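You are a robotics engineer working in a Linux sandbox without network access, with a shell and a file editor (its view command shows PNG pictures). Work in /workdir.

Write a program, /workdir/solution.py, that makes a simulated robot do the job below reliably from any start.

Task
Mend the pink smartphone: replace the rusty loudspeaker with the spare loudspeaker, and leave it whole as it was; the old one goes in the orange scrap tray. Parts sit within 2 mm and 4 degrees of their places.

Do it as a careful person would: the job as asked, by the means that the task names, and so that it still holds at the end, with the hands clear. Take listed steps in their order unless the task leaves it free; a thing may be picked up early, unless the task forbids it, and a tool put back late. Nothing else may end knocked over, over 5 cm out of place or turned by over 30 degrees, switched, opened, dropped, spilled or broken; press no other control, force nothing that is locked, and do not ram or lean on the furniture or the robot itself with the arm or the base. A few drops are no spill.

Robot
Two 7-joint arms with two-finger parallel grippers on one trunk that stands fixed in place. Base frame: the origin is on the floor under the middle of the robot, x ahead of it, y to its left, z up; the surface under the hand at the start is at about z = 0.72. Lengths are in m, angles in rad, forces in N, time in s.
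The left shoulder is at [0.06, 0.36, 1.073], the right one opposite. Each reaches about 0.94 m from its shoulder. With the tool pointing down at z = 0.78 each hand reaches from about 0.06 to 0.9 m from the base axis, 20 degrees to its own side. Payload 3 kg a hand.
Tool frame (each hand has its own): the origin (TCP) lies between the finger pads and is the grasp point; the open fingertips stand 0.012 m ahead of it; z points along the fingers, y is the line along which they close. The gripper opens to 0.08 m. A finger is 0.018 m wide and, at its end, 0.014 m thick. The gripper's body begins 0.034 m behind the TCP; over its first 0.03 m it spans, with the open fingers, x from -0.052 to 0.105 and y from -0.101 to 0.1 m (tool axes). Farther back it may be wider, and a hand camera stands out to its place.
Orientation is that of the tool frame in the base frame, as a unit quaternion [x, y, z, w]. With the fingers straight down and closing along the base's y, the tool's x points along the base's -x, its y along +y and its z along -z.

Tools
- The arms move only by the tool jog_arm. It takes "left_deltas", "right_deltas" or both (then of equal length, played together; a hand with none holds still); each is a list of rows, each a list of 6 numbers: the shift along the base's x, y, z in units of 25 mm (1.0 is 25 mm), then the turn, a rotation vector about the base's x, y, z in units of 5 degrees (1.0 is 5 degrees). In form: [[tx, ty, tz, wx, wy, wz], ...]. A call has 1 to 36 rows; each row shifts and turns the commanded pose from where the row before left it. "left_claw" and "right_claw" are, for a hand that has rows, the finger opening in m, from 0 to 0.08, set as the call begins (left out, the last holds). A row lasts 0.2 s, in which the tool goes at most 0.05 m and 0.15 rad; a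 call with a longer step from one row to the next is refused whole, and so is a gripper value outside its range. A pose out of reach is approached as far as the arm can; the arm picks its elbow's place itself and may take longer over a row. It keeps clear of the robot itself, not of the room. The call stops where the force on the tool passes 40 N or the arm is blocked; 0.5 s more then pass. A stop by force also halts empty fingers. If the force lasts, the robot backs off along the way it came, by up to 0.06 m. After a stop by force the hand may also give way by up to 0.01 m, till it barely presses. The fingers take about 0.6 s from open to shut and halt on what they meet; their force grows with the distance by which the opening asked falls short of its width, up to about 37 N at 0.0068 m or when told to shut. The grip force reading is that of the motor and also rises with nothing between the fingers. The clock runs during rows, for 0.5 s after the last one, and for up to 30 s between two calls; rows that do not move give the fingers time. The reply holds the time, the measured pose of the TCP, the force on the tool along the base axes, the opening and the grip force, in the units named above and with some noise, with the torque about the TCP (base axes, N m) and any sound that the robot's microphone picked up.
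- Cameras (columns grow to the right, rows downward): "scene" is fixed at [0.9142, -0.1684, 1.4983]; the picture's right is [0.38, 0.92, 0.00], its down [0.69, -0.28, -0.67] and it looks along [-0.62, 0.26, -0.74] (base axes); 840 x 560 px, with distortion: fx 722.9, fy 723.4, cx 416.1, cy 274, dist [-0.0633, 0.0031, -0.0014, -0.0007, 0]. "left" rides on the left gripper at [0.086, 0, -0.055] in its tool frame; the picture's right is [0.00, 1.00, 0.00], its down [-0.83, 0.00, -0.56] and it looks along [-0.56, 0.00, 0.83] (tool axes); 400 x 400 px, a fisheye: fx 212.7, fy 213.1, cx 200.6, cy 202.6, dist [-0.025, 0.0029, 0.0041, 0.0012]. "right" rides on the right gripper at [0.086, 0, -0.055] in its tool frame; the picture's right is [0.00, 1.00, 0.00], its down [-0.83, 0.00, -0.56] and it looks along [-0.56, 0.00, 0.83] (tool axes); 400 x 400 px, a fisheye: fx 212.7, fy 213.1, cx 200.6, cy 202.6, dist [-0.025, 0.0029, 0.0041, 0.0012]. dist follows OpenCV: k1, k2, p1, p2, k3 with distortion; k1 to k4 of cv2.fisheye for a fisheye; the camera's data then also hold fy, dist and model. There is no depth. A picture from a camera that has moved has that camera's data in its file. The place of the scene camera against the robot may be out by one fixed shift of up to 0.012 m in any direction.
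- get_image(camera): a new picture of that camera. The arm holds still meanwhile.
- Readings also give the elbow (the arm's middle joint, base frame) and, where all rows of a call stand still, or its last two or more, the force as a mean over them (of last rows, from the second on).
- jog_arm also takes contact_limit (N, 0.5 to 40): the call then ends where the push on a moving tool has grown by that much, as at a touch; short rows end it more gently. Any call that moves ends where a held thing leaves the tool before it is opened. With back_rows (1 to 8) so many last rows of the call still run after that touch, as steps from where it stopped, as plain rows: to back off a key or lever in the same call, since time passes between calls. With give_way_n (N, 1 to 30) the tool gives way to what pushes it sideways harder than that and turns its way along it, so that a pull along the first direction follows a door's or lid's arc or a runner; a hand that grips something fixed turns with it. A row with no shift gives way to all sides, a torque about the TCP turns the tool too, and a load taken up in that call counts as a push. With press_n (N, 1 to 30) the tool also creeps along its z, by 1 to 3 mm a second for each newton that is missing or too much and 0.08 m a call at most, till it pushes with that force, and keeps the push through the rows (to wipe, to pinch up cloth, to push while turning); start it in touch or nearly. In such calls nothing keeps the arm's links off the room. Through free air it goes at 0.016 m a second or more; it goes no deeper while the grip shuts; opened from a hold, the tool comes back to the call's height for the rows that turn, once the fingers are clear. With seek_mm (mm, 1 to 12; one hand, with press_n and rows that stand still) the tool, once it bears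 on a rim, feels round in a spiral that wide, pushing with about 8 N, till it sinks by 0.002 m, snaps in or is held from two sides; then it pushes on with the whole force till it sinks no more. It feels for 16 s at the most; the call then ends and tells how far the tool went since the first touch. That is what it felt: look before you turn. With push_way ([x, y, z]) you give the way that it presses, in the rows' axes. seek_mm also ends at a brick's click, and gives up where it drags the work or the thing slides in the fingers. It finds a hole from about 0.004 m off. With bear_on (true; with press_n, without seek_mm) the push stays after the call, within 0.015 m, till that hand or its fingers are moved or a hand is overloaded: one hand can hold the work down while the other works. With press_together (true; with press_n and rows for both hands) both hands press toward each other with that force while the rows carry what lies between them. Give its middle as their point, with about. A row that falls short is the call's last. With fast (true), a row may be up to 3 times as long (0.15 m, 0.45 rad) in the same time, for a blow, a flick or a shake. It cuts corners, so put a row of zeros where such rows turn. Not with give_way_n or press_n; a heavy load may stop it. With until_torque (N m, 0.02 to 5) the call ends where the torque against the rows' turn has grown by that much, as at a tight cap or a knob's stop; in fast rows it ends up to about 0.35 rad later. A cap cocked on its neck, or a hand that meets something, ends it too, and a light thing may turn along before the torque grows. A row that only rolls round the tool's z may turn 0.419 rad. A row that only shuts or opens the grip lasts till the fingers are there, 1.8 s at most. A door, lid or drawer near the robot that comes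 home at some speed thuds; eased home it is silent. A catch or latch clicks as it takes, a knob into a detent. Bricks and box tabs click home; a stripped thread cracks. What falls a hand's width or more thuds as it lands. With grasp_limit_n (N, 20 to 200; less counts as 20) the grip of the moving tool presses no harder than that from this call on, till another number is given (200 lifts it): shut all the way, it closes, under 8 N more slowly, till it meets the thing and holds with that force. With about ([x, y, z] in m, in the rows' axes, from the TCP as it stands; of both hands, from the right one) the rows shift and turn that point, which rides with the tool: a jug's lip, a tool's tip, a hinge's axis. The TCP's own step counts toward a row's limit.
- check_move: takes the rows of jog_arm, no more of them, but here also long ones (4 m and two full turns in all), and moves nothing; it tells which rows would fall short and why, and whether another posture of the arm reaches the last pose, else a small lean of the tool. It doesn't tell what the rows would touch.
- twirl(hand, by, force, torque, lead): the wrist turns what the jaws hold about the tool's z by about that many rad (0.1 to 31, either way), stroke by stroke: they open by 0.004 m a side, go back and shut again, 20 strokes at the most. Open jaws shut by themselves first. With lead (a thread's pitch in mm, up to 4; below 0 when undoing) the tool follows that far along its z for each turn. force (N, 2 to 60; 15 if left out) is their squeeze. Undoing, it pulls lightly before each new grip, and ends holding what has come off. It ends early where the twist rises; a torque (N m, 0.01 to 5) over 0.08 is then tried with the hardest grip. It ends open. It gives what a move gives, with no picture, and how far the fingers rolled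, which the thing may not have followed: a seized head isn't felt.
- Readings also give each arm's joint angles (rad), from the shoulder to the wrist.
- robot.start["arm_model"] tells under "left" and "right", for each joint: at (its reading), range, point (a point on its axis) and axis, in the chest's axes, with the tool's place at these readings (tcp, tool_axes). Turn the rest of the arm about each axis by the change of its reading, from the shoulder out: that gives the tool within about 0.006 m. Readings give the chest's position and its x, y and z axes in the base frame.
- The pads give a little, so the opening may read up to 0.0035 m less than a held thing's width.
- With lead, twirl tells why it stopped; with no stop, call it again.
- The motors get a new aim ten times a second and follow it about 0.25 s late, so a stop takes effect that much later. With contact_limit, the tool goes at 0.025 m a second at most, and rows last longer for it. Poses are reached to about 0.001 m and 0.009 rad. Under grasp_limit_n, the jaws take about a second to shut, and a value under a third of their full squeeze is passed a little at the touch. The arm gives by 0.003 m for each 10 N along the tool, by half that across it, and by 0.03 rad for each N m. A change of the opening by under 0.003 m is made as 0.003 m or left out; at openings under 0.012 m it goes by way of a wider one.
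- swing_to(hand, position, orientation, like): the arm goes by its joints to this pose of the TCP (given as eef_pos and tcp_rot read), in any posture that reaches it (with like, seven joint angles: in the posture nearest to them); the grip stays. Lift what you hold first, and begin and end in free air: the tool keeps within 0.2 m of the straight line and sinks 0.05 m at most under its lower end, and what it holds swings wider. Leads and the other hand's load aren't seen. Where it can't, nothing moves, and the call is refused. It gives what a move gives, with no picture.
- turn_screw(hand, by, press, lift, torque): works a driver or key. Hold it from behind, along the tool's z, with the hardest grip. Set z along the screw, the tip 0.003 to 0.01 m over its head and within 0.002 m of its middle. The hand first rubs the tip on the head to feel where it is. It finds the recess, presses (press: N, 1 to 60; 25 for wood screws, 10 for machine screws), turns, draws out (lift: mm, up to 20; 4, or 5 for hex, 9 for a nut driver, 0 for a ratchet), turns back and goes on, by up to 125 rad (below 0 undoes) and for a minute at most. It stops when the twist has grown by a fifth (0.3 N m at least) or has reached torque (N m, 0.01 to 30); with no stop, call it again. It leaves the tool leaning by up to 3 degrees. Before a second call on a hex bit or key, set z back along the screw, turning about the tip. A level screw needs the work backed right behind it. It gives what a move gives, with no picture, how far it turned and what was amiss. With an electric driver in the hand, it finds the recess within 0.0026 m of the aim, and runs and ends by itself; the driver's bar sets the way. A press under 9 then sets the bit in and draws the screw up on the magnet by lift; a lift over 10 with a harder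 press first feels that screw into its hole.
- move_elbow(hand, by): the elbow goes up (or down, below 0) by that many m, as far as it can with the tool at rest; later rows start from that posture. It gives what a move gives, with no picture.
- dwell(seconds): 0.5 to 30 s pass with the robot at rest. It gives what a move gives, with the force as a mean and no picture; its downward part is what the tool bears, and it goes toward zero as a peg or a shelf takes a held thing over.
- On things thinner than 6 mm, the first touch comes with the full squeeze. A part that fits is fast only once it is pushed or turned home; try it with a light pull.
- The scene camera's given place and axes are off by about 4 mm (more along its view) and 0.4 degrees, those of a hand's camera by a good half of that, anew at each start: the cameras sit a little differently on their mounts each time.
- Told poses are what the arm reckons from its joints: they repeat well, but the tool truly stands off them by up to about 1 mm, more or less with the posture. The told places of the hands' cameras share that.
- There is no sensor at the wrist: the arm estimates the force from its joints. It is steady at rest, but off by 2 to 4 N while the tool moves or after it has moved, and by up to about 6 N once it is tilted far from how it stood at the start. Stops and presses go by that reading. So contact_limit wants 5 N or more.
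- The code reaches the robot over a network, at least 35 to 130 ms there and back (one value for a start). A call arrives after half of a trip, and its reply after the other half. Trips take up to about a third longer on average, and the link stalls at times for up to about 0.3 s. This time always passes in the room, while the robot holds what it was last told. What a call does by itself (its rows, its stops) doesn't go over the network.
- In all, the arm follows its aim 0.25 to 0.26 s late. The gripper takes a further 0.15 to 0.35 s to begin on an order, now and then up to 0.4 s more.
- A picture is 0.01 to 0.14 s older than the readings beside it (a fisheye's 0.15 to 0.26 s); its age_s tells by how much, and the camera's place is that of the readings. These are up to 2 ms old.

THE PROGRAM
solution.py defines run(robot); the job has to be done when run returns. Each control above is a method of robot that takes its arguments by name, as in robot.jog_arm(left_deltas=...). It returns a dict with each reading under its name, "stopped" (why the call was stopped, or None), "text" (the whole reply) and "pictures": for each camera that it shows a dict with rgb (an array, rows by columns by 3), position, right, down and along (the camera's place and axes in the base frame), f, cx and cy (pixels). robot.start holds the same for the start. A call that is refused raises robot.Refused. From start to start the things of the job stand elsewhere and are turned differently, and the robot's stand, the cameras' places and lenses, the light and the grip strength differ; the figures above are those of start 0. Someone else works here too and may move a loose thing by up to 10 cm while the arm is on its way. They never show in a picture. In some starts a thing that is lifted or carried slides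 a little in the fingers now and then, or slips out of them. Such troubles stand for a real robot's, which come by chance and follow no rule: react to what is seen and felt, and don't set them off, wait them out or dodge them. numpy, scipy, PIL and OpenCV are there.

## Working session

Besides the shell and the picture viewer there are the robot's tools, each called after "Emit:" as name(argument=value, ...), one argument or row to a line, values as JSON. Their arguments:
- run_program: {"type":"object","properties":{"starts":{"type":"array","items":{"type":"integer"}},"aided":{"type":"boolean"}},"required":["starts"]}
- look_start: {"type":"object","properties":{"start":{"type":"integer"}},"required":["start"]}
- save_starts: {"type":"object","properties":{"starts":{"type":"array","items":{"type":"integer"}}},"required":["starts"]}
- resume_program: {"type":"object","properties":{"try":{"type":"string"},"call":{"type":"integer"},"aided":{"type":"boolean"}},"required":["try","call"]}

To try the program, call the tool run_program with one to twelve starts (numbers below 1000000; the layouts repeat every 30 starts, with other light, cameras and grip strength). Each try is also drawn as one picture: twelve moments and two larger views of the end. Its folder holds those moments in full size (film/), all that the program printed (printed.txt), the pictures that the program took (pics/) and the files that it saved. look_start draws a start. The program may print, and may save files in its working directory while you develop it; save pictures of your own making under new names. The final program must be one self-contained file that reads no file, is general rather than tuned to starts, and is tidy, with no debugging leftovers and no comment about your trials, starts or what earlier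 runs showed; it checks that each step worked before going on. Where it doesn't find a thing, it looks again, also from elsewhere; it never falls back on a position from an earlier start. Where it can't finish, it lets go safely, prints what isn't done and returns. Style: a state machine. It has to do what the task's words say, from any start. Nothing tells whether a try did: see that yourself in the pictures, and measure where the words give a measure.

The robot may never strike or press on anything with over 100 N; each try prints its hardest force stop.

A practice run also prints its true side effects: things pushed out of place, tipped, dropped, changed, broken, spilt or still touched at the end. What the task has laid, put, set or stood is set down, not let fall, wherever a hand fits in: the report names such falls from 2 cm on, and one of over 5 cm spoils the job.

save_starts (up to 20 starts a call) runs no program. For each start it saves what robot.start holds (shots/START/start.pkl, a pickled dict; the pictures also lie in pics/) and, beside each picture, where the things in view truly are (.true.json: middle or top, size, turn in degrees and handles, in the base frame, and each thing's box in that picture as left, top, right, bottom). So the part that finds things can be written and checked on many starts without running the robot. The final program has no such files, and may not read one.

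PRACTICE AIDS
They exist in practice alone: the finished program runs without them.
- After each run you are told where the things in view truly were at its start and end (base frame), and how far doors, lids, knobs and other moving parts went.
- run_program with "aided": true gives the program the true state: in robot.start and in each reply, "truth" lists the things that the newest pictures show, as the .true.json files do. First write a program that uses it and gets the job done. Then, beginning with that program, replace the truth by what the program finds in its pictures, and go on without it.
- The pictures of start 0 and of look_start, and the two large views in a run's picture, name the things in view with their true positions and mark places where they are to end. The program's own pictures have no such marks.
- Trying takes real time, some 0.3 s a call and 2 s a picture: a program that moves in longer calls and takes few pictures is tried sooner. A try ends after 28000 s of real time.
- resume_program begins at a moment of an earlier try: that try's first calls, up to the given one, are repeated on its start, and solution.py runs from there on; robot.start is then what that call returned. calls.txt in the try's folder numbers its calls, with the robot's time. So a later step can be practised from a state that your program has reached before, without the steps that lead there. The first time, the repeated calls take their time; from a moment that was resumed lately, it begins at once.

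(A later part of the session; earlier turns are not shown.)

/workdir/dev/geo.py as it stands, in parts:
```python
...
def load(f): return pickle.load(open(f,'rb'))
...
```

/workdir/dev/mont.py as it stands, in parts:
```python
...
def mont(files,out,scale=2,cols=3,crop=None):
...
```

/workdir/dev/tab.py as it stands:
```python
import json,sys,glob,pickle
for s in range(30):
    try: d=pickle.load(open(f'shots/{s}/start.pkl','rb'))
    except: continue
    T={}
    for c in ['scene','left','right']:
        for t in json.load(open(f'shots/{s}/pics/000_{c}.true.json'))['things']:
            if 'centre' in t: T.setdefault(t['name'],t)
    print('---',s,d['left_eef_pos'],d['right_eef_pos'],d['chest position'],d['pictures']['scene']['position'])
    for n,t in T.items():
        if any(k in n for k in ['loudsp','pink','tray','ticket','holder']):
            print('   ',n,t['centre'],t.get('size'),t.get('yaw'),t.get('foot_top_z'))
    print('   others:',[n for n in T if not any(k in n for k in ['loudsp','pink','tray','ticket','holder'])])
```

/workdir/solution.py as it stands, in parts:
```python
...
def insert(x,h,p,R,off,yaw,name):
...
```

Emit:
run_program(
  starts=[2],
  aided=true,
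)

```text
start 2: the program ran to its end; ended at 387 s after 371 calls; force stops 1, the hardest at 40 N; side effects: sp holder is still touched; picture: runs/008_start2/film.png
truly, at the start (base frame, m): spare loudspeaker middle [0.516, -0.254, 0.731], turned -98.0 degrees; pink back cover middle [0.5, -0.08, 0.758], turned -90.0 degrees; orange scrap tray top [0.47, 0.1, 0.724], turned -90.0 degrees; repair ticket middle [0.512, -0.345, 0.748], turned -90.0 degrees; battery charger plug middle [0.66, -0.458, 0.805], turned -180.0 degrees; loudspeaker rest middle [0.516, -0.254, 0.724], turned -98.0 degrees; charge key middle [0.616, -0.275, 0.742], slid to -0.0 (shut 0.0, open 0.002); battery charger middle [0.655, -0.23, 0.732], turned -90.0 degrees; battery charger cord middle [0.672, -0.386, 0.732]; black circuit board middle [0.65, 0.135, 0.721], turned 82.0 degrees; orange scrap tray middle [0.47, 0.1, 0.732], turned -90.0 degrees; red phone middle [0.665, 0.3, 0.724], turned 98.0 degrees; phone holder middle [0.5, -0.08, 0.74], turned -90.0 degrees; gold glass back middle [0.655, 0.0, 0.728], turned -180.0 degrees; gold phone middle [0.655, 0.0, 0.723], turned -180.0 degrees; alcohol pump dish middle [0.8, -0.015, 0.805], slid to -0.0 (shut 0.0, open 0.004)
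truly, at the end (base frame, m): spare loudspeaker middle [0.516, -0.254, 0.731], turned -98.0 degrees; pink back cover middle [0.501, -0.08, 0.758], turned -91.0 degrees; orange scrap tray top [0.47, 0.1, 0.724], turned -90.0 degrees; phone holder middle [0.501, -0.08, 0.74], turned -91.0 degrees; loudspeaker rest middle [0.516, -0.254, 0.724], turned -98.0 degrees; orange scrap tray middle [0.47, 0.1, 0.732], turned -90.0 degrees; gold phone middle [0.655, 0.0, 0.723], turned -180.0 degrees; gold glass back middle [0.655, 0.0, 0.728], turned -180.0 degrees; charge key middle [0.616, -0.275, 0.742], slid to -0.0 (shut 0.0, open 0.002); battery charger middle [0.655, -0.23, 0.732], turned -90.0 degrees; repair ticket middle [0.512, -0.345, 0.748], turned -90.0 degrees; black circuit board middle [0.65, 0.135, 0.721], turned 82.0 degrees; flat phone battery middle [0.73, -0.106, 0.722], turned 90.0 degrees; flat phone battery lead middle [0.751, -0.158, 0.723], turned to -0.1 degrees (shut -10.0, open 170.0); alcohol dispenser middle [0.8, -0.015, 0.759], turned -90.0 degrees; alcohol pump dish middle [0.8, -0.015, 0.805], slid to -0.0 (shut 0.0, open 0.004)
truly, parts that move: charge key slides from 0 (shut) to 2 (open) mm: -0 at the start, -0 to -0 on the way, -0 at the end; alcohol pump dish slides from 0 (shut) to 4 (open) mm: -0 at the start, -0 to -0 on the way, -0 at the end; heat dial turns from 0 (shut) to 270 (open) degrees: 0 at the start, 0 to 0 on the way, 0 at the end; flat phone battery lead turns from -10 (shut) to 170 (open) degrees: -0.1 at the start, -0.1 to -0.1 on the way, -0.1 at the end
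```

```bash
cd /workdir && sed 's/T=\[[^]]*\]//; s/the commanded pose.*//' runs/008_start2/log.txt | cut -c1-250 | sed -n '8,56p'
```

```text
hold           t=13.3 p=[ 0.4998 -0.1481  0.7486] e=[ 89.75 -19.87   0.04] F=[-4.3, -2.4, 17.0]  gap=0.0681 g=0.9 stop=None []
at             t=17.4 p=[ 0.4995 -0.0778  0.7699] e=[-89.8 -20.2  -0.2] F=[-2.2, -0.1, 1.7]  gap=0.08 g=0.0 stop=None []
claw           t=19.6 p=[ 0.5004 -0.0773  0.7703] e=[-89.83 -20.2   -0.03] F=[0.9, -1.1, 3.3]  gap=0.0592 g=38.2 stop=None []
   pull [1, 3, 5, 7, 10, 12, 13, -1] ['heard: pop']
pink back cover (0, 0) 0 actual [ 0.1 -0.1  7.1]
   touch [-0.2 -0.4  1.3] []
   push [(2, 1.2), (5, 1.2), (7, 1.1), (9, 1.1), (11, 1.1), (13, 1.0), (15, 1.0), (18, 1.1), (20, 1.1), (22, 1.0), (24, 0.0)] ['heard: snap'] [-0.3 -0.3  0. ] [-4.9, 2.3, 24.7] [0.499, -0.08, 0.758] 0
   pull [3, 5, 7, 12, 16, 16, 17, 18, 18, 18] []
pink back cover (1, 0) 0 actual [0.8 0.  4.2]
   touch [1.7 0.  0.2] []
   push [(2, 0.2), (4, 0.2), (6, 0.2), (9, 0.2), (11, 0.2), (14, 0.2), (16, 0.2), (18, 0.2), (20, 0.2), (23, 0.2), (25, 0.2), (27, 0.2)] [] [ 1.7 -0.1  0.2] [-8.7, 9.1, 24.0] [0.501, -0.08, 0.758] 0
pink back cover (0, 1) 0 actual [0.3 0.3 3.5]
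   touch [0.2 1.7 0.3] []
   push [(3, 0.3), (5, 0.3), (7, 0.3), (9, 0.3), (12, 0.3), (14, 0.3), (16, 0.3), (18, 0.3), (21, 0.3), (23, 0.3), (25, 0.3), (27, 0.3)] [] [0.2 1.6 0.3] [-9.3, 9.6, 25.4] [0.5, -0.078, 0.758] 0
pink back cover (0, -2) 0 actual [ 0.6 -1.3  4.5]
   touch [ 0.5 -2.2  0.7] []
   push [(2, 0.7), (5, 0.7), (7, 0.7), (9, 0.7), (11, 0.7), (14, 0.7), (16, 0.7), (18, 0.7), (20, 0.7), (23, 0.7), (25, 0.7), (27, 0.7)] [] [ 0.5 -2.2  0.7] [-9.1, 10.1, 25.4] [0.5, -0.082, 0.758] 0
pink back cover (-2, 0) 0 actual [-1.2 -0.2  3.7]
   touch [-1.2 -0.3  0.9] []
   push [(3, 0.9), (5, 0.9), (7, 0.9), (9, 0.9), (12, 0.9), (14, 0.9), (16, 0.9), (18, 0.9), (20, 0.9), (22, 0.9), (24, 0.9), (26, 0.9)] [] [-1.2 -0.3  0.9] [-7.1, 6.7, 22.7] [0.498, -0.08, 0.758] 0
pink back cover (0, 0) 2 actual [0.2 0.5 7.6]
   touch [0.5 0.2 7.4] []
   push [(2, 7.3), (4, 7.2), (6, 7.2), (8, 7.1), (10, 7.1), (12, 7.1), (15, 7.0), (17, 6.9), (19, 6.9), (19, 6.9), (22, 6.8), (23, 6.0)] ['heard: snap'] [ 0.6 -0.1  6. ] [-6.4, 2.3, 24.2] [0.501, -0.08, 0.758] 0
   pull [1, 1, 2, 3, 3, 4, 4, 3, 3, 5] []
pink back cover (0, 3) 0 actual [0.  3.  7.9]
   touch [0.1 3.1 6.4] []
   push [(2, 6.4), (5, 6.3), (7, 6.2), (9, 6.2), (11, 6.1), (13, 6.1), (16, 6.1), (18, 6.0), (20, 6.0), (22, 6.0), (25, 5.9), (27, 5.9)] [] [0.1 3.1 5.9] [-7.0, 6.1, 29.1] [0.501, -0.08, 0.758] 0
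pink back cover (3, 0) 0 actual [ 3.1 -0.6  8.3]
   touch [ 3.2 -0.2  6.4] []
   push [(2, 6.4), (5, 6.3), (7, 6.2), (9, 6.2), (11, 6.2), (14, 6.1), (16, 6.1), (18, 6.0), (20, 6.0), (23, 6.0), (25, 5.9), (27, 5.9)] [] [ 3.2 -0.2  5.9] [-8.2, 5.2, 28.3] [0.501, -0.08, 0.758] 0
unhold         t=178.2 p=[ 0.5007 -0.1476  0.7582] e=[ 90.   -19.86   0.  ] F=[-2.7, 0.7, -1.4]  gap=0.068 g=0.1 stop=None ['stops so far: 1, the hardest at 40 N']
claw           t=180.0 p=[ 0.5006 -0.1476  0.7582] e=[ 90.   -19.86   0.  ] F=[-2.6, 0.6, -1.2]  gap=0.08 g=0.0 stop=None ['stops so far: 1, the hardest at 40 N']
claw           t=194.6 p=[0.5004 0.2523 0.7351] e=[-90.   -20.04   0.  ] F=[-2.8, -0.5, 0.6]  gap=0.08 g=0.1 stop=None ['stops so far: 1, the hardest at 40 N']
hold           t=203.6 p=[ 0.5008 -0.038   0.7492] e=[-90.02 -20.12   0.08] F=[-4.3, 3.1, 16.5]  gap=0.0679 g=0.1 stop=None ['stops so far: 1, the hardest at 40 N']
at             t=208.1 p=[ 0.5003 -0.1308  0.7757] e=[89.84 -0.   -0.16] F=[0.8, 1.4, 0.6]  gap=0.058 g=0.0 stop=None ['stops so far: 1, the hardest at 40 N']
claw           t=210.7 p=[ 0.4996 -0.1304  0.775 ] e=[89.84 -0.   -0.16] F=[-0.6, 0.0, 0.4]  gap=0.0 g=29.6 stop=None ['stops so far: 1, the hardest at 40 N']
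   pull [1, 2, 2, 2, 2, 2, 4, 3, 3, 4] []
rusty loudspeaker (0, 0) 0 actual [ 0.   0.  15.4]
   touch [ 0.2 -0.1  3.3] []
   push [(1, 2.5), (-1, 1.1), (-1, 0.4), (-2, -0.8), (0, -1.1), (4, -1.1), (7, -1.1), (10, -1.2), (12, -1.2), (15, -1.2), (18, -1.3), (21, -1.3)] [] [ 0.3  0.1 -1.3] [-3.6, -3.6, 20.6] None None
rusty loudspeaker (1, 0) 0 actual [ 1.4  0.  15.4]
   touch [1.3 0.1 2.8] []
   push [(1, 2.2), (1, 1.2), (2, 0.5), (2, -0.6), (3, -1.3), (8, -1.4), (10, -1.4), (13, -1.5), (15, -1.5), (16, -1.5), (18, -1.5), (21, -1.6)] [] [ 0.9 -0.2 -1.6] [-5.3, -3.8, 18.3] None None
rusty loudspeaker (0, 1) 0 actual [ 0.4  1.1 15.1]
   touch [-0.2  0.7  3.1] []
   push [(0, 2.0), (-1, 1.4), (0, 0.6), (0, -0.4), (1, -1.2), (5, -1.3), (5, -1.3), (8, -1.3), (11, -1.4), (14, -1.4), (16, -1.4), (19, -1.5)] [] [ 0.4  1.6 -1.5] [-6.2, -5.7, 18.6] None None
rusty loudspeaker (0, -1) 0 actual [-0.1 -0.9 14.9]
   touch [ 0.1 -0.8  2.9] []
   push [(0, 2.3), (0, 1.4), (0, 0.5), (1, -0.8), (2, -1.3), (3, -1.4), (6, -1.4), (9, -1.4), (12, -1.5), (14, -1.5), (17, -1.5), (20, -1.6)] [] [ 0.1 -1.4 -1.6] [-4.7, -3.3, 19.7] None None
```

```bash
cd /workdir; ls; ls dev runs shots; cat dev/base.py; echo ------; cat dev/e6.py; echo -----; cat dev/geo.py; cat dev/mont.py
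```

```text
dev
pics
runs
shots
solution.py
start0
dev:
base.py
e1.py
e2.py
e3.py
e4.py
e5.py
e6.py
geo.py
kin.py
m.png
mont.py
t.py
tab.py
z.png

runs:
002_start0
003_start0
004_start0
005_start0
006_start0
007_start1
007_start13
007_start2
007_start30
007_start6
007_start60
008_start2

shots:
0
1
10
11
12
13
14
15
16
17
18
19
2
3
4
5
6
7
8
9
import numpy as np, pickle, cv2
from scipy.spatial.transform import Rotation as Rot
np.set_printoptions(suppress=True)
DOWN=np.diag([-1.,1.,-1.])
def down(yaw_deg, pitch=0):
    return Rot.from_euler('z',yaw_deg,degrees=True).as_matrix()@Rot.from_euler('y',pitch,degrees=True).as_matrix()@DOWN
class X:
    def __init__(s,robot):
        s.r=robot; s.last=robot.start; s.n=0; s.truth={}; s.up(robot.start)
    def up(s,rep):
        if 'left_eef_pos' in rep or 'right_eef_pos' in rep:
            s.last={**s.last,**rep}
        for t in rep.get('truth',[]) or []:
            if isinstance(t,dict) and 'centre' in t: s.truth[t['name']]=t
        return rep
    def pose(s,h):
        return np.array(s.last[h+'_eef_pos']),Rot.from_quat(s.last[h+'_tcp_rot']).as_matrix()
    def show(s,h,tag,rep):
        p,R=s.pose(h)
        e=Rot.from_matrix(R@DOWN.T).as_euler('ZYX',degrees=True)
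        extra=[l for l in rep['text'].split('\n') if not l.startswith(("left joints","right joints",'left_','right_','chest','time'))]
        print(f"{tag:14s} t={s.last['time']:.1f} p={p} e={e.round(2)} F={s.last[h+'_force']} T={s.last[h+'_torque']} gap={s.last[h+'_finger_gap']} g={s.last[h+'_gripper_force']} stop={rep['stopped']} {extra}")
    def move(s,h,pos,R=None,step=0.04,turn=0.14,tag='move',hold=0,**kw):
        p,R0=s.pose(h)
        if R is None: R=R0
        d=np.array(pos)-p; w=Rot.from_matrix(R@R0.T).as_rotvec()
        n=max(1,int(np.ceil(max(np.linalg.norm(d)/step,np.linalg.norm(w)/turn))))
        row=list(d/n/0.025)+list(np.degrees(w)/n/5)
        rows=[row]*n+[[0]*6]*hold
        while rows:
            rep=s.up(s.r.jog_arm(**{h+'_deltas':rows[:36]},**kw)); rows=rows[36:]
            if rep['stopped']: break
        s.show(h,tag,rep); return rep
    def rows(s,h,rows,tag='rows',**kw):
        rep=s.up(s.r.jog_arm(**{h+'_deltas':rows},**kw)); s.show(h,tag,rep); return rep
    def claw(s,h,g,n=4,**kw):
        return s.rows(h,[[0]*6]*n,tag='claw',**{h+'_claw':g},**kw)
    def pic(s,c,tag):
        rep=s.up(s.r.get_image(camera=c)); P=rep['pictures'][c]
        pickle.dump(dict(pic=P,last={k:v for k,v in s.last.items() if k not in('pictures','arm_model')},truth=rep.get('truth')),open(f'{tag}.pkl','wb'))
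        cv2.imwrite(f'{tag}.png',P['rgb'][...,::-1]); return P
from scipy.optimize import least_squares
class Arm:
    def __init__(s,start,h):
        m=start['arm_model'][h]; s.at=np.array(m['at']); s.rng=np.array(m['range']); s.h=h
        o=np.array(start['chest position']); s.pt=np.array(m['point'])+o; s.ax=np.array(m['axis']); s.ax/=np.linalg.norm(s.ax,axis=1)[:,None]
        s.tcp=np.array(m['tcp'])+o; s.R=np.array(m['tool_axes']).T
    def fk(s,q):
        R=np.eye(3); t=np.zeros(3); P=[];A=[]
        Qs=Rot.from_rotvec(s.ax*(np.array(q)-s.at)[:,None]).as_matrix()
        for i in range(7):
            P.append(R@s.pt[i]+t);A.append(R@s.ax[i]); Q=Qs[i]
            t=t+R@(s.pt[i]-Q@s.pt[i]); R=R@Q
        return R@s.tcp+t,R@s.R,np.array(P),np.array(A)
    def swivel(s,q):
        p,R,P,X=s.fk(q); o=P[0]; u=P[4]-o; u/=np.linalg.norm(u); up=np.array([0,0,1.])-u*u[2]; up/=np.linalg.norm(up)
        out=np.cross(up,u)*(1 if s.h=='left' else -1); e=P[3]-o
        return np.arctan2(e@out,e@up)
    def ik(s,p,R,sw):
        def f(q):
            pp,RR,_,_=s.fk(q)
            return np.r_[pp-p,0.3*Rot.from_matrix(RR@R.T).as_rotvec(),0.1*(s.swivel(q)-sw)]
        r=least_squares(f,[-0.3,1.0,0.95,2.1,-1.2,0.8,-0.2],bounds=(s.rng[:,0]+.05,s.rng[:,1]-.05))
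        return r.x
def swing(x,h,p,R,sw=45):
    a=Arm(x.r.start,h); q=a.ik(np.array(p),R,np.radians(sw))
    rep=x.up(x.r.swing_to(hand=h,position=list(map(float,p)),orientation=list(Rot.from_matrix(R).as_quat()),like=list(q)))
    x.show(h,'swing',rep); print('     want',q.round(2)); post(x,h)
def post(x,h):
    q=x.last[h+'_joint angles']; print('     ',h,'q',q,'swivel',np.degrees(Arm(x.r.start,h).swivel(q)).round(1))
------
class Y(X):
    def __init__(s,r):
        super().__init__(r); s.cmd={h:s.pose(h) for h in('left','right')}
    def go(s,h,pos,R=None,step=0.04,turn=0.14,hold=0,tag=None,**kw):
        p,R0=s.cmd[h]
        if R is None: R=R0
        pos=np.array(pos,float); d=pos-p; w=Rot.from_matrix(R@R0.T).as_rotvec()
        n=max(1,int(np.ceil(max(np.linalg.norm(d)/step,np.linalg.norm(w)/turn))))
        rows=[list(d/n/0.025)+list(np.degrees(w)/n/5)]*n+[[0]*6]*hold
        rep=s.up(s.r.jog_arm(**{h+'_deltas':rows},**kw))
        if rep['stopped']:
            m=s.pose(h)
            if "row's line" in rep['stopped']: u=d/np.linalg.norm(d); s.cmd[h]=(p+u*((m[0]-p)@u),R)
            else: s.cmd[h]=m
        else: s.cmd[h]=(pos,R)
        if tag: s.show(h,tag,rep)
        return rep
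    def by(s,h,d,**kw): return s.go(h,s.cmd[h][0]+d,**kw)
def heard(rep): return [l for l in rep['text'].split('\n') if 'heard' in l or 'lean' in l]
def pull(x,h):
    f0=x.last[h+'_force'][2]; out=[]
    for i in range(10):
        rep=x.by(h,[0,0,0.001],hold=1); out.append(round(f0-x.last[h+'_force'][2]))
        if heard(rep): break
        if i>2 and out[-1]<2: break
    print('   pull',out,heard(rep))
def insert(x,h,p,R,off,yaw,name):
    R2=Rot.from_euler('z',yaw,degrees=True).as_matrix()@R
    x.go(h,p+[0,0,0.009],R); x.go(h,p+[off[0]*1e-3,off[1]*1e-3,0.008],R2,hold=2)
    print(name,off,yaw,'actual',((x.pose(h)[0]-p)*1e3).round(1))
    rep=x.by(h,[0,0,-0.012],step=0.002,contact_limit=5); print('   touch',((x.pose(h)[0]-p)*1e3).round(1),heard(rep))
    f0=np.array(x.last[h+'_force']); out=[]; ok=bool(heard(rep))
    for i in range(12):
        if ok: break
        rep=x.by(h,[0,0,-0.001],hold=1); f=np.array(x.last[h+'_force'])-f0; out.append((round(f[2]),round((x.pose(h)[0]-p)[2]*1e3,1)))
        ok=bool(heard(rep))
        if f[2]>28: break
    x.pic(h,f'{name}_{off[0]}_{off[1]}_{yaw}')
    print('   push',[(int(a),float(b)) for a,b in out],heard(rep),((x.pose(h)[0]-p)*1e3).round(1),x.last[h+'_force'],x.truth.get(name,{}).get('centre'),x.truth.get(name,{}).get('tilt'))
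    x.go(h,np.r_[x.cmd[h][0][:2],x.pose(h)[0][2]],hold=1)
    if ok: pull(x,h)
def hold(x,h,c,dy,R):
    x.go(h,[c[0],c[1]+dy,0.80],R,**{h+'_claw':0.068})
    x.go(h,[c[0],c[1]+dy,0.754],R,step=0.01,contact_limit=6)
    x.go(h,[c[0],c[1]+dy,0.742],R,step=0.002,contact_limit=6)
    x.by(h,[0,0,-0.006],step=0.002,hold=1,tag='hold')
def unhold(x,h,s):
    x.by(h,[0,0,0.009],step=0.003,tag='unhold'); x.claw(h,0.08)
    x.by(h,[0,s*0.03,0.02],step=0.01); x.by(h,[0,s*0.1,0.1])
def run(robot):
    import sys; sys.stdout=open('log.txt','w',buffering=1)
    x=Y(robot)
    c=np.array(x.truth['pink back cover']['centre']); print(c)
    RL=down(-90,-20); RR=down(90,-20)
    for h,s,R in(('left',1,RL),('right',-1,RR)):
        p=np.array([c[0],c[1]+s*0.18,0.9]); swing(x,h,p,R); x.cmd[h]=(p,R)
    hold(x,'right',c,-0.068,RR)
    x.go('left',[c[0],c[1]+0.03,0.80],RL)
    p=np.array([c[0],c[1]+0.002,0.7695])
    x.go('left',p+[0,0,0.01],step=0.01); x.go('left',p,step=0.004,tag='at')
    x.claw('left',0.0,n=6); p=x.pose('left')[0]
    pull(x,'left')
    for off,yaw in(((0,0),0),((1,0),0),((0,1),0),((0,-2),0),((-2,0),0),((0,0),2),((0,3),0),((3,0),0)):
        insert(x,'left',p,RL,off,yaw,'pink back cover')
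    x.go('left',p+[0,0,0.008],RL)
    unhold(x,'right',-1)
    x.go('left',p+[0,0,0.018],step=0.005); x.go('left',p+[0,0.33,0.018],step=0.02)
    x.by('left',[0,0,-0.06],step=0.004,contact_limit=5)
    x.claw('left',0.08); x.by('left',[0,0,0.1])
    hold(x,'left',c,0.042,RL)
    R=down(90); p=np.array([c[0],c[1]-0.051,0.7685])
    x.go('right',[c[0],c[1]-0.07,0.80],R,right_claw=0.058)
    x.go('right',p+[0,0,0.01],step=0.01); x.go('right',p,step=0.004,tag='at')
    x.claw('right',0.0,n=6); p=x.pose('right')[0]
    pull(x,'right')
    for off,yaw in(((0,0),0),((1,0),0),((0,1),0),((0,-1),0),((0,-2),0),((0,2),0),((-2,0),0),((0,0),3),((0,3),0),((3,0),0)):
        insert(x,'right',p,R,off,yaw,'rusty loudspeaker')
-----
import numpy as np, pickle, cv2
def project(P,X):
    X=np.asarray(X,float); d=X-P['position']
    a,b,c=d@P['right'],d@P['down'],d@P['along']
    k=P['dist']
    if P['model']=='fisheye':
        r=np.hypot(a,b)+1e-12; t=np.arctan2(r,c); t2=t*t
        s=t*(1+t2*(k[0]+t2*(k[1]+t2*(k[2]+t2*k[3]))))/r
        u,v=a*s,b*s
    else:
        x,y=a/c,b/c; r2=x*x+y*y; q=1+r2*(k[0]+r2*(k[1]+r2*k[4]))
        u=x*q+2*k[2]*x*y+k[3]*(r2+2*x*x); v=y*q+k[2]*(r2+2*y*y)+2*k[3]*x*y
    return np.stack([P['cx']+P['f']*u,P['cy']+P['fy']*v],-1)
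def ray(P,uv):
    uv=np.asarray(uv,float); x=(uv[...,0]-P['cx'])/P['f']; y=(uv[...,1]-P['cy'])/P['fy']; k=P['dist']
    rd=np.hypot(x,y)+1e-12; t=rd.copy()
    for _ in range(10):
        t2=t*t; t=rd/(1+t2*(k[0]+t2*(k[1]+t2*(k[2]+t2*k[3]))))
    return (np.sin(t)*x/rd)[...,None]*P['right']+(np.sin(t)*y/rd)[...,None]*P['down']+np.cos(t)[...,None]*P['along']
def plane(P,o,ex,ey,w,h,res):
    u=(np.arange(int(w/res))+.5)*res-w/2; v=(np.arange(int(h/res))+.5)*res-h/2
    X=np.array(o)+u[None,:,None]*np.array(ex)+v[:,None,None]*np.array(ey)
    m=project(P,X).astype(np.float32)
    return cv2.remap(P['rgb'],m[...,0],m[...,1],cv2.INTER_CUBIC)
def load(f): return pickle.load(open(f,'rb'))
def grid(im,w,h,res,step=0.01):
    im=im.copy()
    for i in range(-20,21):
        x=int((i*step+w/2)/res); y=int((i*step+h/2)/res)
        if 0<=x<im.shape[1]: im[::4,x]=(0,255,0) if i else (255,0,0); cv2.putText(im,str(int(round(i*step*1000))),(x+2,10),0,.35,(255,255,255))
        if 0<=y<im.shape[0]: im[y,::4]=(0,255,0) if i else (255,0,0); cv2.putText(im,str(int(round(i*step*1000))),(2,y-2),0,.35,(255,255,255))
    return im
def save(f,im): cv2.imwrite(f,im[...,::-1])
import sys
from PIL import Image, ImageDraw
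def mont(files,out,scale=2,cols=3,crop=None):
    ims=[Image.open(f).convert('RGB') for f in files]
    if crop: ims=[m.crop(crop) for m in ims]
    ims=[m.resize((int(m.width*scale),int(m.height*scale)),Image.BICUBIC) for m in ims]
    w=max(m.width for m in ims);h=max(m.height for m in ims)
    W=Image.new('RGB',(w*min(cols,len(ims)),h*((len(ims)+cols-1)//cols)))
    for i,m in enumerate(ims):
        W.paste(m,((i%cols)*w,(i//cols)*h)); ImageDraw.Draw(W).text(((i%cols)*w+4,(i//cols)*h+4),files[i].split('/')[-1],fill=(0,255,255))
    W.save(out)
if __name__=='__main__':
    d=sys.argv[1]; sc=float(sys.argv[2]); cols=int(sys.argv[3])
    mont([f'{d}/{n}.png' for n in sys.argv[4:]],'/workdir/dev/m.png',sc,cols)
```

View /workdir/start0/pics/000_scene.png

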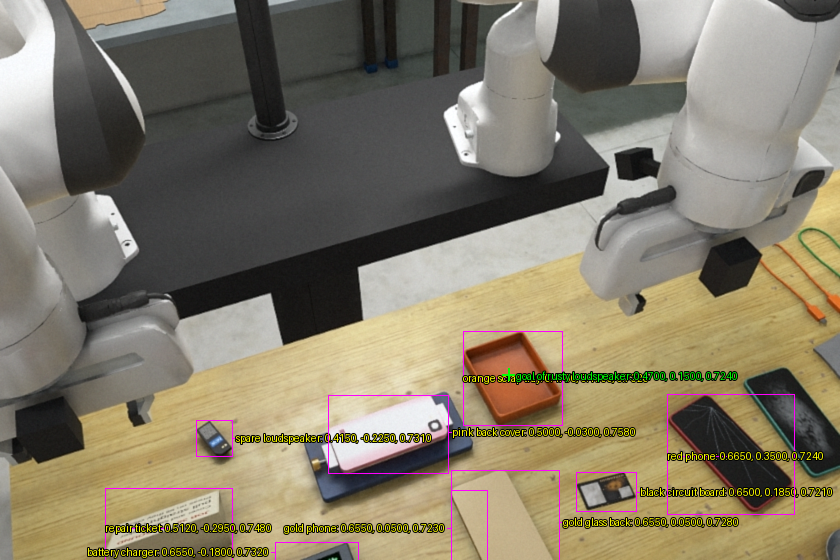

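```bash
cd /workdir; python3 dev/tab.py 2>&1 | head -50; cat shots/0/pics/*scene*.true.json | python3 -c "
import sys,json
d=json.load(sys.stdin)
for t in (d if isinstance(d,list) else d.get('things',d)): print(t)
" | cut -c1-330; ls runs/006_start0 runs/005_start0
```

```text
--- 0 [0.6149, 0.2092, 1.0377] [0.5518, -0.2997, 1.0188] [0.0001, 0.0001, 1.0731] [ 0.9142 -0.1684  1.4983]
    spare loudspeaker [0.415, -0.225, 0.731] [0.02, 0.05, 0.006] -69.0 [0.728, 0.733]
    pink back cover [0.5, -0.03, 0.758] [0.132, 0.06, 0.007] -90.0 [0.754, 0.761]
    repair ticket [0.512, -0.295, 0.748] [0.12, 0.071, 0.057] -90.0 [0.72, 0.777]
    loudspeaker rest [0.415, -0.225, 0.724] [0.014, 0.036, 0.008] -69.0 [0.72, 0.728]
    orange scrap tray [0.47, 0.15, 0.732] [0.09, 0.11, 0.024] -90.0 [0.72, 0.744]
   others: ['battery charger plug', 'charge key', 'battery charger cord', 'black circuit board', 'battery charger', 'alcohol pump dish', 'red phone', 'gold glass back', 'gold phone', 'wipes box']
--- 1 [0.5912, 0.1614, 1.0619] [0.5715, -0.2333, 1.0541] [-0.0001, 0.0, 1.0729] [0.2717 0.6668 1.279 ]
    spare loudspeaker [0.336, -0.112, 0.731] [0.02, 0.05, 0.006] -64.0 [0.728, 0.733]
    pink back cover [0.45, -0.03, 0.758] [0.132, 0.06, 0.007] -90.0 [0.754, 0.761]
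    repair ticket [0.462, -0.295, 0.748] [0.12, 0.071, 0.057] -90.0 [0.72, 0.777]
   others: ['battery charger plug', 'charge key', 'alcohol pump dish', 'battery charger', 'black circuit board', 'battery charger cord', 'hot plate power key', 'gold glass back', 'heat dial', 'gold phone', 'screen cleaner spray trigger', 'wipes box']
--- 2 [0.5751, 0.1906, 1.069] [0.5003, -0.3286, 1.0181] [0.0001, -0.0, 1.073] [1.061  0.1025 1.3017]
    spare loudspeaker [0.516, -0.254, 0.731] [0.02, 0.05, 0.006] -98.0 [0.728, 0.733]
    pink back cover [0.5, -0.08, 0.758] [0.132, 0.06, 0.007] -90.0 [0.754, 0.761]
    repair ticket [0.512, -0.345, 0.748] [0.12, 0.071, 0.057] -90.0 [0.72, 0.777]
    loudspeaker rest [0.516, -0.254, 0.724] [0.014, 0.036, 0.008] -98.0 [0.72, 0.728]
    orange scrap tray [0.47, 0.1, 0.732] [0.09, 0.11, 0.024] -90.0 [0.72, 0.744]
    phone holder [0.5, -0.08, 0.74] [0.19, 0.084, 0.039] -90.0 [0.72, 0.759]
   others: ['battery charger plug', 'charge key', 'battery charger', 'battery charger cord', 'black circuit board', 'red phone', 'gold glass back', 'gold phone', 'alcohol pump dish']
--- 3 [0.5422, 0.0877, 0.9903] [0.508, -0.2904, 1.0119] [0.0001, -0.0001, 1.0731] [ 0.8226 -0.3747  1.3878]
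    spare loudspeaker [0.421, -0.236, 0.731] [0.02, 0.05, 0.006] -110.0 [0.728, 0.733]
    pink back cover [0.4, -0.08, 0.758] [0.132, 0.06, 0.007] -90.0 [0.754, 0.761]
    repair ticket [0.412, -0.345, 0.748] [0.12, 0.071, 0.057] -90.0 [0.72, 0.777]
    loudspeaker rest [0.421, -0.236, 0.724] [0.014, 0.036, 0.008] -110.0 [0.72, 0.728]
    orange scrap tray [0.37, 0.1, 0.732] [0.09, 0.11, 0.024] -90.0 [0.72, 0.744]
   others: ['alcohol pump dish', 'battery charger plug', 'charge key', 'black circuit board', 'gold glass back', 'gold phone', 'battery charger', 'alcohol dispenser', 'battery charger cord', 'wipes box']
--- 4 [0.4899, 0.1565, 1.0489] [0.5744, -0.226, 1.0576] [-0.0, -0.0, 1.073] [0.2975 0.6427 1.3202]
    spare loudspeaker [0.367, -0.067, 0.731] [0.02, 0.05, 0.006] -118.0 [0.728, 0.733]
    pink back cover [0.5, -0.03, 0.758] [0.132, 0.06, 0.007] -90.0 [0.754, 0.761]
    orange scrap tray [0.47, 0.15, 0.732] [0.09, 0.11, 0.024] -90.0 [0.72, 0.744]
    repair ticket [0.512, -0.295, 0.748] [0.12, 0.071, 0.057] -90.0 [0.72, 0.777]
    phone holder [0.5, -0.03, 0.74] [0.19, 0.084, 0.039] -90.0 [0.72, 0.759]
   others: ['battery charger plug', 'charge key', 'battery charger', 'battery charger cord', 'black circuit board', 'gold glass back', 'gold phone', 'hot plate power key', 'heat dial', 'flat phone battery lead']
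--- 5 [0.5486, 0.2811, 1.0474] [0.5436, -0.1543, 1.0236] [0.0, 0.0001, 1.0731] [0.813  0.0465 1.5124]
    spare loudspeaker [0.446, -0.127, 0.731] [0.02, 0.05, 0.006] -98.0 [0.728, 0.733]
    pink back cover [0.4, 0.02, 0.758] [0.132, 0.06, 0.007] -90.0 [0.754, 0.761]
    loudspeaker rest [0.446, -0.127, 0.724] [0.014, 0.036, 0.008] -98.0 [0.72, 0.728]
    repair ticket [0.412, -0.245, 0.748] [0.12, 0.071, 0.057] -90.0 [0.72, 0.777]
   others: ['charge key', 'battery charger', 'battery charger plug', 'heat dial', 'battery charger cord', 'black circuit board', 'red phone', 'flat phone battery', 'alcohol pump dish', 'wipes box', 'phone hot plate']
--- 6 [0.5148, 0.3368, 1.0391] [0.627, -0.2041, 1.0256] [0.0, -0.0001, 1.0729] [ 0.8848 -0.0305  1.5469]
    spare loudspeaker [0.349, -0.099, 0.731] [0.02, 0.05, 0.006] -95.0 [0.728, 0.733]
    pink back cover [0.4, 0.07, 0.758] [0.132, 0.06, 0.007] -90.0 [0.754, 0.761]
    repair ticket [0.412, -0.195, 0.748] [0.12, 0.071, 0.057] -90.0 [0.72, 0.777]
    orange scrap tray [0.37, 0.25, 0.732] [0.09, 0.11, 0.024] -90.0 [0.72, 0.744]
   others: ['battery charger plug', 'phone hot plate plug', 'battery charger cord', 'heat dial', 'charge key', 'black circuit board', 'battery charger', 'red phone', 'phone hot plate cord', 'phone hot plate', 'alcohol pump dish']
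--- 7 [0.5721, 0.2824, 0.9693] [0.5514, -0.2203, 0.9899] [0.0001, 0.0001, 1.0728] [0.1797 0.6135 1.3686]
    spare loudspeaker [0.411, -0.165, 0.731] [0.02, 0.05, 0.006] -125.0 [0.728, 0.733]
    pink back cover [0.5, 0.02, 0.758] [0.132, 0.06, 0.007] -90.0 [0.754, 0.761]
    repair ticket [0.512, -0.245, 0.748] [0.12, 0.071, 0.057] -90.0 [0.72, 0.777]
{'name': 'spare loudspeaker', 'centre': [0.415, -0.225, 0.731], 'size': [0.02, 0.05, 0.006], 'yaw': -69.0, 'tilt': 0, 'foot_top_z': [0.728, 0.733], 'box': [196, 420, 232, 456]}
{'name': 'pink back cover', 'centre': [0.5, -0.03, 0.758], 'size': [0.132, 0.06, 0.007], 'yaw': -90.0, 'tilt': 0, 'foot_top_z': [0.754, 0.761], 'box': [328, 395, 448, 473]}
{'name': 'orange scrap tray', 'top': [0.47, 0.15, 0.724], 'size': [0.08, 0.1], 'yaw': -90.0}
{'name': 'battery charger plug', 'centre': [0.66, -0.408, 0.805], 'size': [0.036, 0.04, 0.043], 'yaw': -180.0, 'tilt': 90, 'foot_top_z': [0.785, 0.825]}
{'name': 'repair ticket', 'centre': [0.512, -0.295, 0.748], 'size': [0.12, 0.071, 0.057], 'yaw': -90.0, 'tilt': 0, 'foot_top_z': [0.72, 0.777], 'box': [105, 488, 232, 569]}
{'name': 'charge key', 'centre': [0.616, -0.225, 0.742], 'handles': [[0.616, -0.225, 0.743]], 'moves': 'slides', 'axis': [0.0, 0.0, -1.0], 'now': -0.0, 'shut_open': [0.0, 0.002]}
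{'name': 'battery charger cord', 'centre': [0.672, -0.336, 0.732], 'corners': [[0.66, -0.397, 0.747], [0.661, -0.397, 0.761], [0.675, -0.246, 0.732], [0.675, -0.246, 0.732]], 'top_z': 0.775}
{'name': 'black circuit board', 'centre': [0.65, 0.185, 0.721], 'size': [0.062, 0.034, 0.003], 'yaw': 82.0, 'tilt': 0, 'foot_top_z': [0.72, 0.723], 'box': [576, 472, 636, 511]}
{'name': 'battery charger', 'centre': [0.655, -0.18, 0.732], 'size': [0.13, 0.11, 0.024], 'yaw': -90.0, 'tilt': 0, 'foot_top_z': [0.72, 0.744], 'box': [275, 542, 358, 570]}
{'name': 'loudspeaker rest', 'centre': [0.415, -0.225, 0.724], 'size': [0.014, 0.036, 0.008], 'yaw': -69.0, 'tilt': 0, 'foot_top_z': [0.72, 0.728]}
{'name': 'alcohol pump dish', 'centre': [0.8, 0.035, 0.805], 'moves': 'slides', 'axis': [0.0, 0.0, -1.0], 'now': -0.0, 'shut_open': [0.0, 0.004]}
{'name': 'red phone', 'centre': [0.665, 0.35, 0.724], 'size': [0.071, 0.148, 0.008], 'yaw': 98.0, 'tilt': 0, 'foot_top_z': [0.72, 0.728], 'box': [667, 394, 794, 514]}
{'name': 'orange scrap tray', 'centre': [0.47, 0.15, 0.732], 'size': [0.09, 0.11, 0.024], 'yaw': -90.0, 'tilt': 0, 'foot_top_z': [0.72, 0.744], 'box': [463, 331, 562, 425]}
{'name': 'gold glass back', 'centre': [0.655, 0.05, 0.728], 'size': [0.149, 0.071, 0.002], 'yaw': -180.0, 'tilt': 0, 'foot_top_z': [0.727, 0.729], 'box': [451, 470, 559, 570]}
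{'name': 'gold phone', 'centre': [0.655, 0.05, 0.723], 'size': [0.15, 0.072, 0.007], 'yaw': -180.0, 'tilt': 0, 'foot_top_z': [0.72, 0.727], 'box': [451, 490, 487, 570]}
{'name': 'wipes box', 'centre': [0.848, 0.195, 0.761], 'size': [0.042, 0.046, 0.026], 'yaw': 133.0, 'tilt': 0, 'foot_top_z': [0.748, 0.774]}
runs/005_start0:
calls.txt
film
film.png
hold_l.pkl
hold_l.png
hold_r.pkl
hold_r.png
hold_s.pkl
hold_s.png
in_high.pkl
in_high.png
in_low.pkl
in_low.png
in_low2.pkl
in_low2.png
open_s.pkl
open_s.png
pics
printed.txt
pulled_l.pkl
pulled_l.png
pulled_r.pkl
pulled_r.png
solution.py
up_l.pkl
up_l.png

runs/006_start0:
calls.txt
film
film.png
hold_s.pkl
hold_s.png
in1.pkl
in1.png
in2.pkl
in2.png
in3.pkl
in3.png
in4.pkl
in4.png
in5.pkl
in5.png
pics
printed.txt
seat2.pkl
seat2.png
seat3.pkl
seat3.png
solution.py
sp_grip.pkl
sp_grip.png
sp_up.pkl
sp_up.png
```

```bash
cd /workdir; python3 - <<'E'
import sys; sys.path.insert(0,'dev')
from mont import mont
mont(['runs/005_start0/hold_l.png','runs/005_start0/up_l.png','runs/005_start0/in_high.png','runs/006_start0/in1.png','runs/006_start0/sp_up.png','runs/006_start0/seat2.png'],'dev/m.png',1.3,3)
E
ls runs/002_start0 runs/003_start0 runs/004_start0; cat runs/006_start0/solution.py | tail -50
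```

```text
runs/002_start0:
calls.txt
cv_at.pkl
cv_at.png
cv_at_scene.pkl
cv_at_scene.png
cv_grip.pkl
cv_grip.png
cv_high.pkl
cv_high.png
cv_low.pkl
cv_low.png
cv_pulled.pkl
cv_pulled.png
cv_up.pkl
cv_up.png
cv_up_scene.pkl
cv_up_scene.png
film
film.png
in_high.pkl
in_high.png
in_low.pkl
in_low.png
in_low2.pkl
in_low2.png
open_scene.pkl
open_scene.png
pics
printed.txt
solution.py
sp_high.pkl
sp_high.png
sp_low.pkl
sp_low.png
sp_low2.pkl
sp_low2.png

runs/003_start0:
calls.txt
cv_grip7715.pkl
cv_grip7715.png
film
film.png
pics
printed.txt
side1.pkl
side1.png
side2.pkl
side2.png
solution.py

runs/004_start0:
calls.txt
film
film.png
hand_l.pkl
hand_l.png
hand_l2.pkl
hand_l2.png
near_l.pkl
near_l.png
near_r.pkl
near_r.png
near_s.pkl
near_s.png
peel.pkl
peel.png
pics
printed.txt
solution.py
    x.move(h,[c[0],c[1]+dy,0.751],R,step=0.01,contact_limit=6)
    x.rows(h,[[0]*6]*10,press_n=25,bear_on=True,push_way=[0,0,-1],tag='bear'); post(x,h)
def unhold(x,h,s):
    p,R=x.pose(h)
    x.move(h,p+[0,0,0.003],hold=2)
    x.claw(h,0.08)
    x.move(h,p+[0,s*0.03,0.02],step=0.01)
    x.move(h,p+[0,s*0.1,0.12])
def run(robot):
    x=X(robot)
    c=np.array(x.truth['pink back cover']['centre']); print(c)
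    RL=down(-90,-20); RR=down(90,-20)
    swing(x,'left',[c[0],c[1]+0.18,0.9],RL)
    swing(x,'right',[c[0],c[1]-0.18,0.9],RR)
    hold(x,'right',c,-0.066,RR)
    x.move('left',[c[0],c[1]+0.03,0.80],RL)
    x.move('left',[c[0],c[1]+0.002,0.78],RL,step=0.01,contact_limit=6)
    x.move('left',[c[0],c[1]+0.002,0.7695],RL,step=0.004,contact_limit=6); post(x,'left')
    x.claw('left',0.0,n=6)
    x.pic('scene','hold_s')
    if not pull(x,'left','right','cover'): return
    unhold(x,'right',-1)
    p,R=x.pose('left')
    x.move('left',p+[0,0,0.012],step=0.005)
    x.move('left',p+[0,0.33,0.012],step=0.02)
    x.move('left',p+[0,0.33,-0.06],step=0.004,contact_limit=5)
    x.claw('left',0.08); p,R=x.pose('left'); x.move('left',p+[0,0,0.1]); post(x,'left')
    if LOOK:
        x.move('left',[c[0],c[1]-0.06,0.80],down(-90)); x.pic('left','in1')
        x.move('left',[c[0],c[1]-0.11,0.79],down(-90)); x.pic('left','in2')
        x.move('left',[c[0]+0.03,c[1]-0.05,0.81],down(0,-45)); x.pic('left','in3')
        x.move('left',[c[0]+0.0,c[1]-0.05,0.81],down(0,-53)); x.pic('left','in4')
        x.move('left',[c[0]+0.03,c[1]+0.04,0.81],down(0,-45)); x.pic('left','in5')
        x.move('left',[c[0],c[1]+0.1,0.88],down(0))
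        swing(x,'left',[c[0],c[1]+0.18,0.9],RL)
    hold(x,'left',c,0.042,RL)
    R=down(90)
    x.move('right',[c[0],c[1]-0.07,0.80],R,right_claw=0.058)
    x.move('right',[c[0],c[1]-0.051,0.78],R,step=0.01,contact_limit=6)
    x.move('right',[c[0],c[1]-0.051,0.76],R,step=0.002,contact_limit=5); post(x,'right')
    p,_=x.pose('right'); x.move('right',p+[0,0,0.0005],R)
    x.claw('right',0.0,n=6); x.pic('right','sp_grip')
    if not pull(x,'right','left','speaker'): return
    unhold(x,'left',1)
    p,R=x.pose('right'); x.move('right',p+[0,0,0.012],step=0.005); x.pic('right','sp_up')
    if LOOK:
        x.move('right',p+[-0.1,-0.2,0.06])
        x.move('left',[c[0],c[1]-0.11,0.79],down(-90)); x.pic('left','seat2')
        x.move('left',[c[0]+0.03,c[1]-0.05,0.81],down(0,-45)); x.pic('left','seat3')
    print([t for n,t in x.truth.items() if 'loud' in n or 'pink' in n or 'holder' in n])
```

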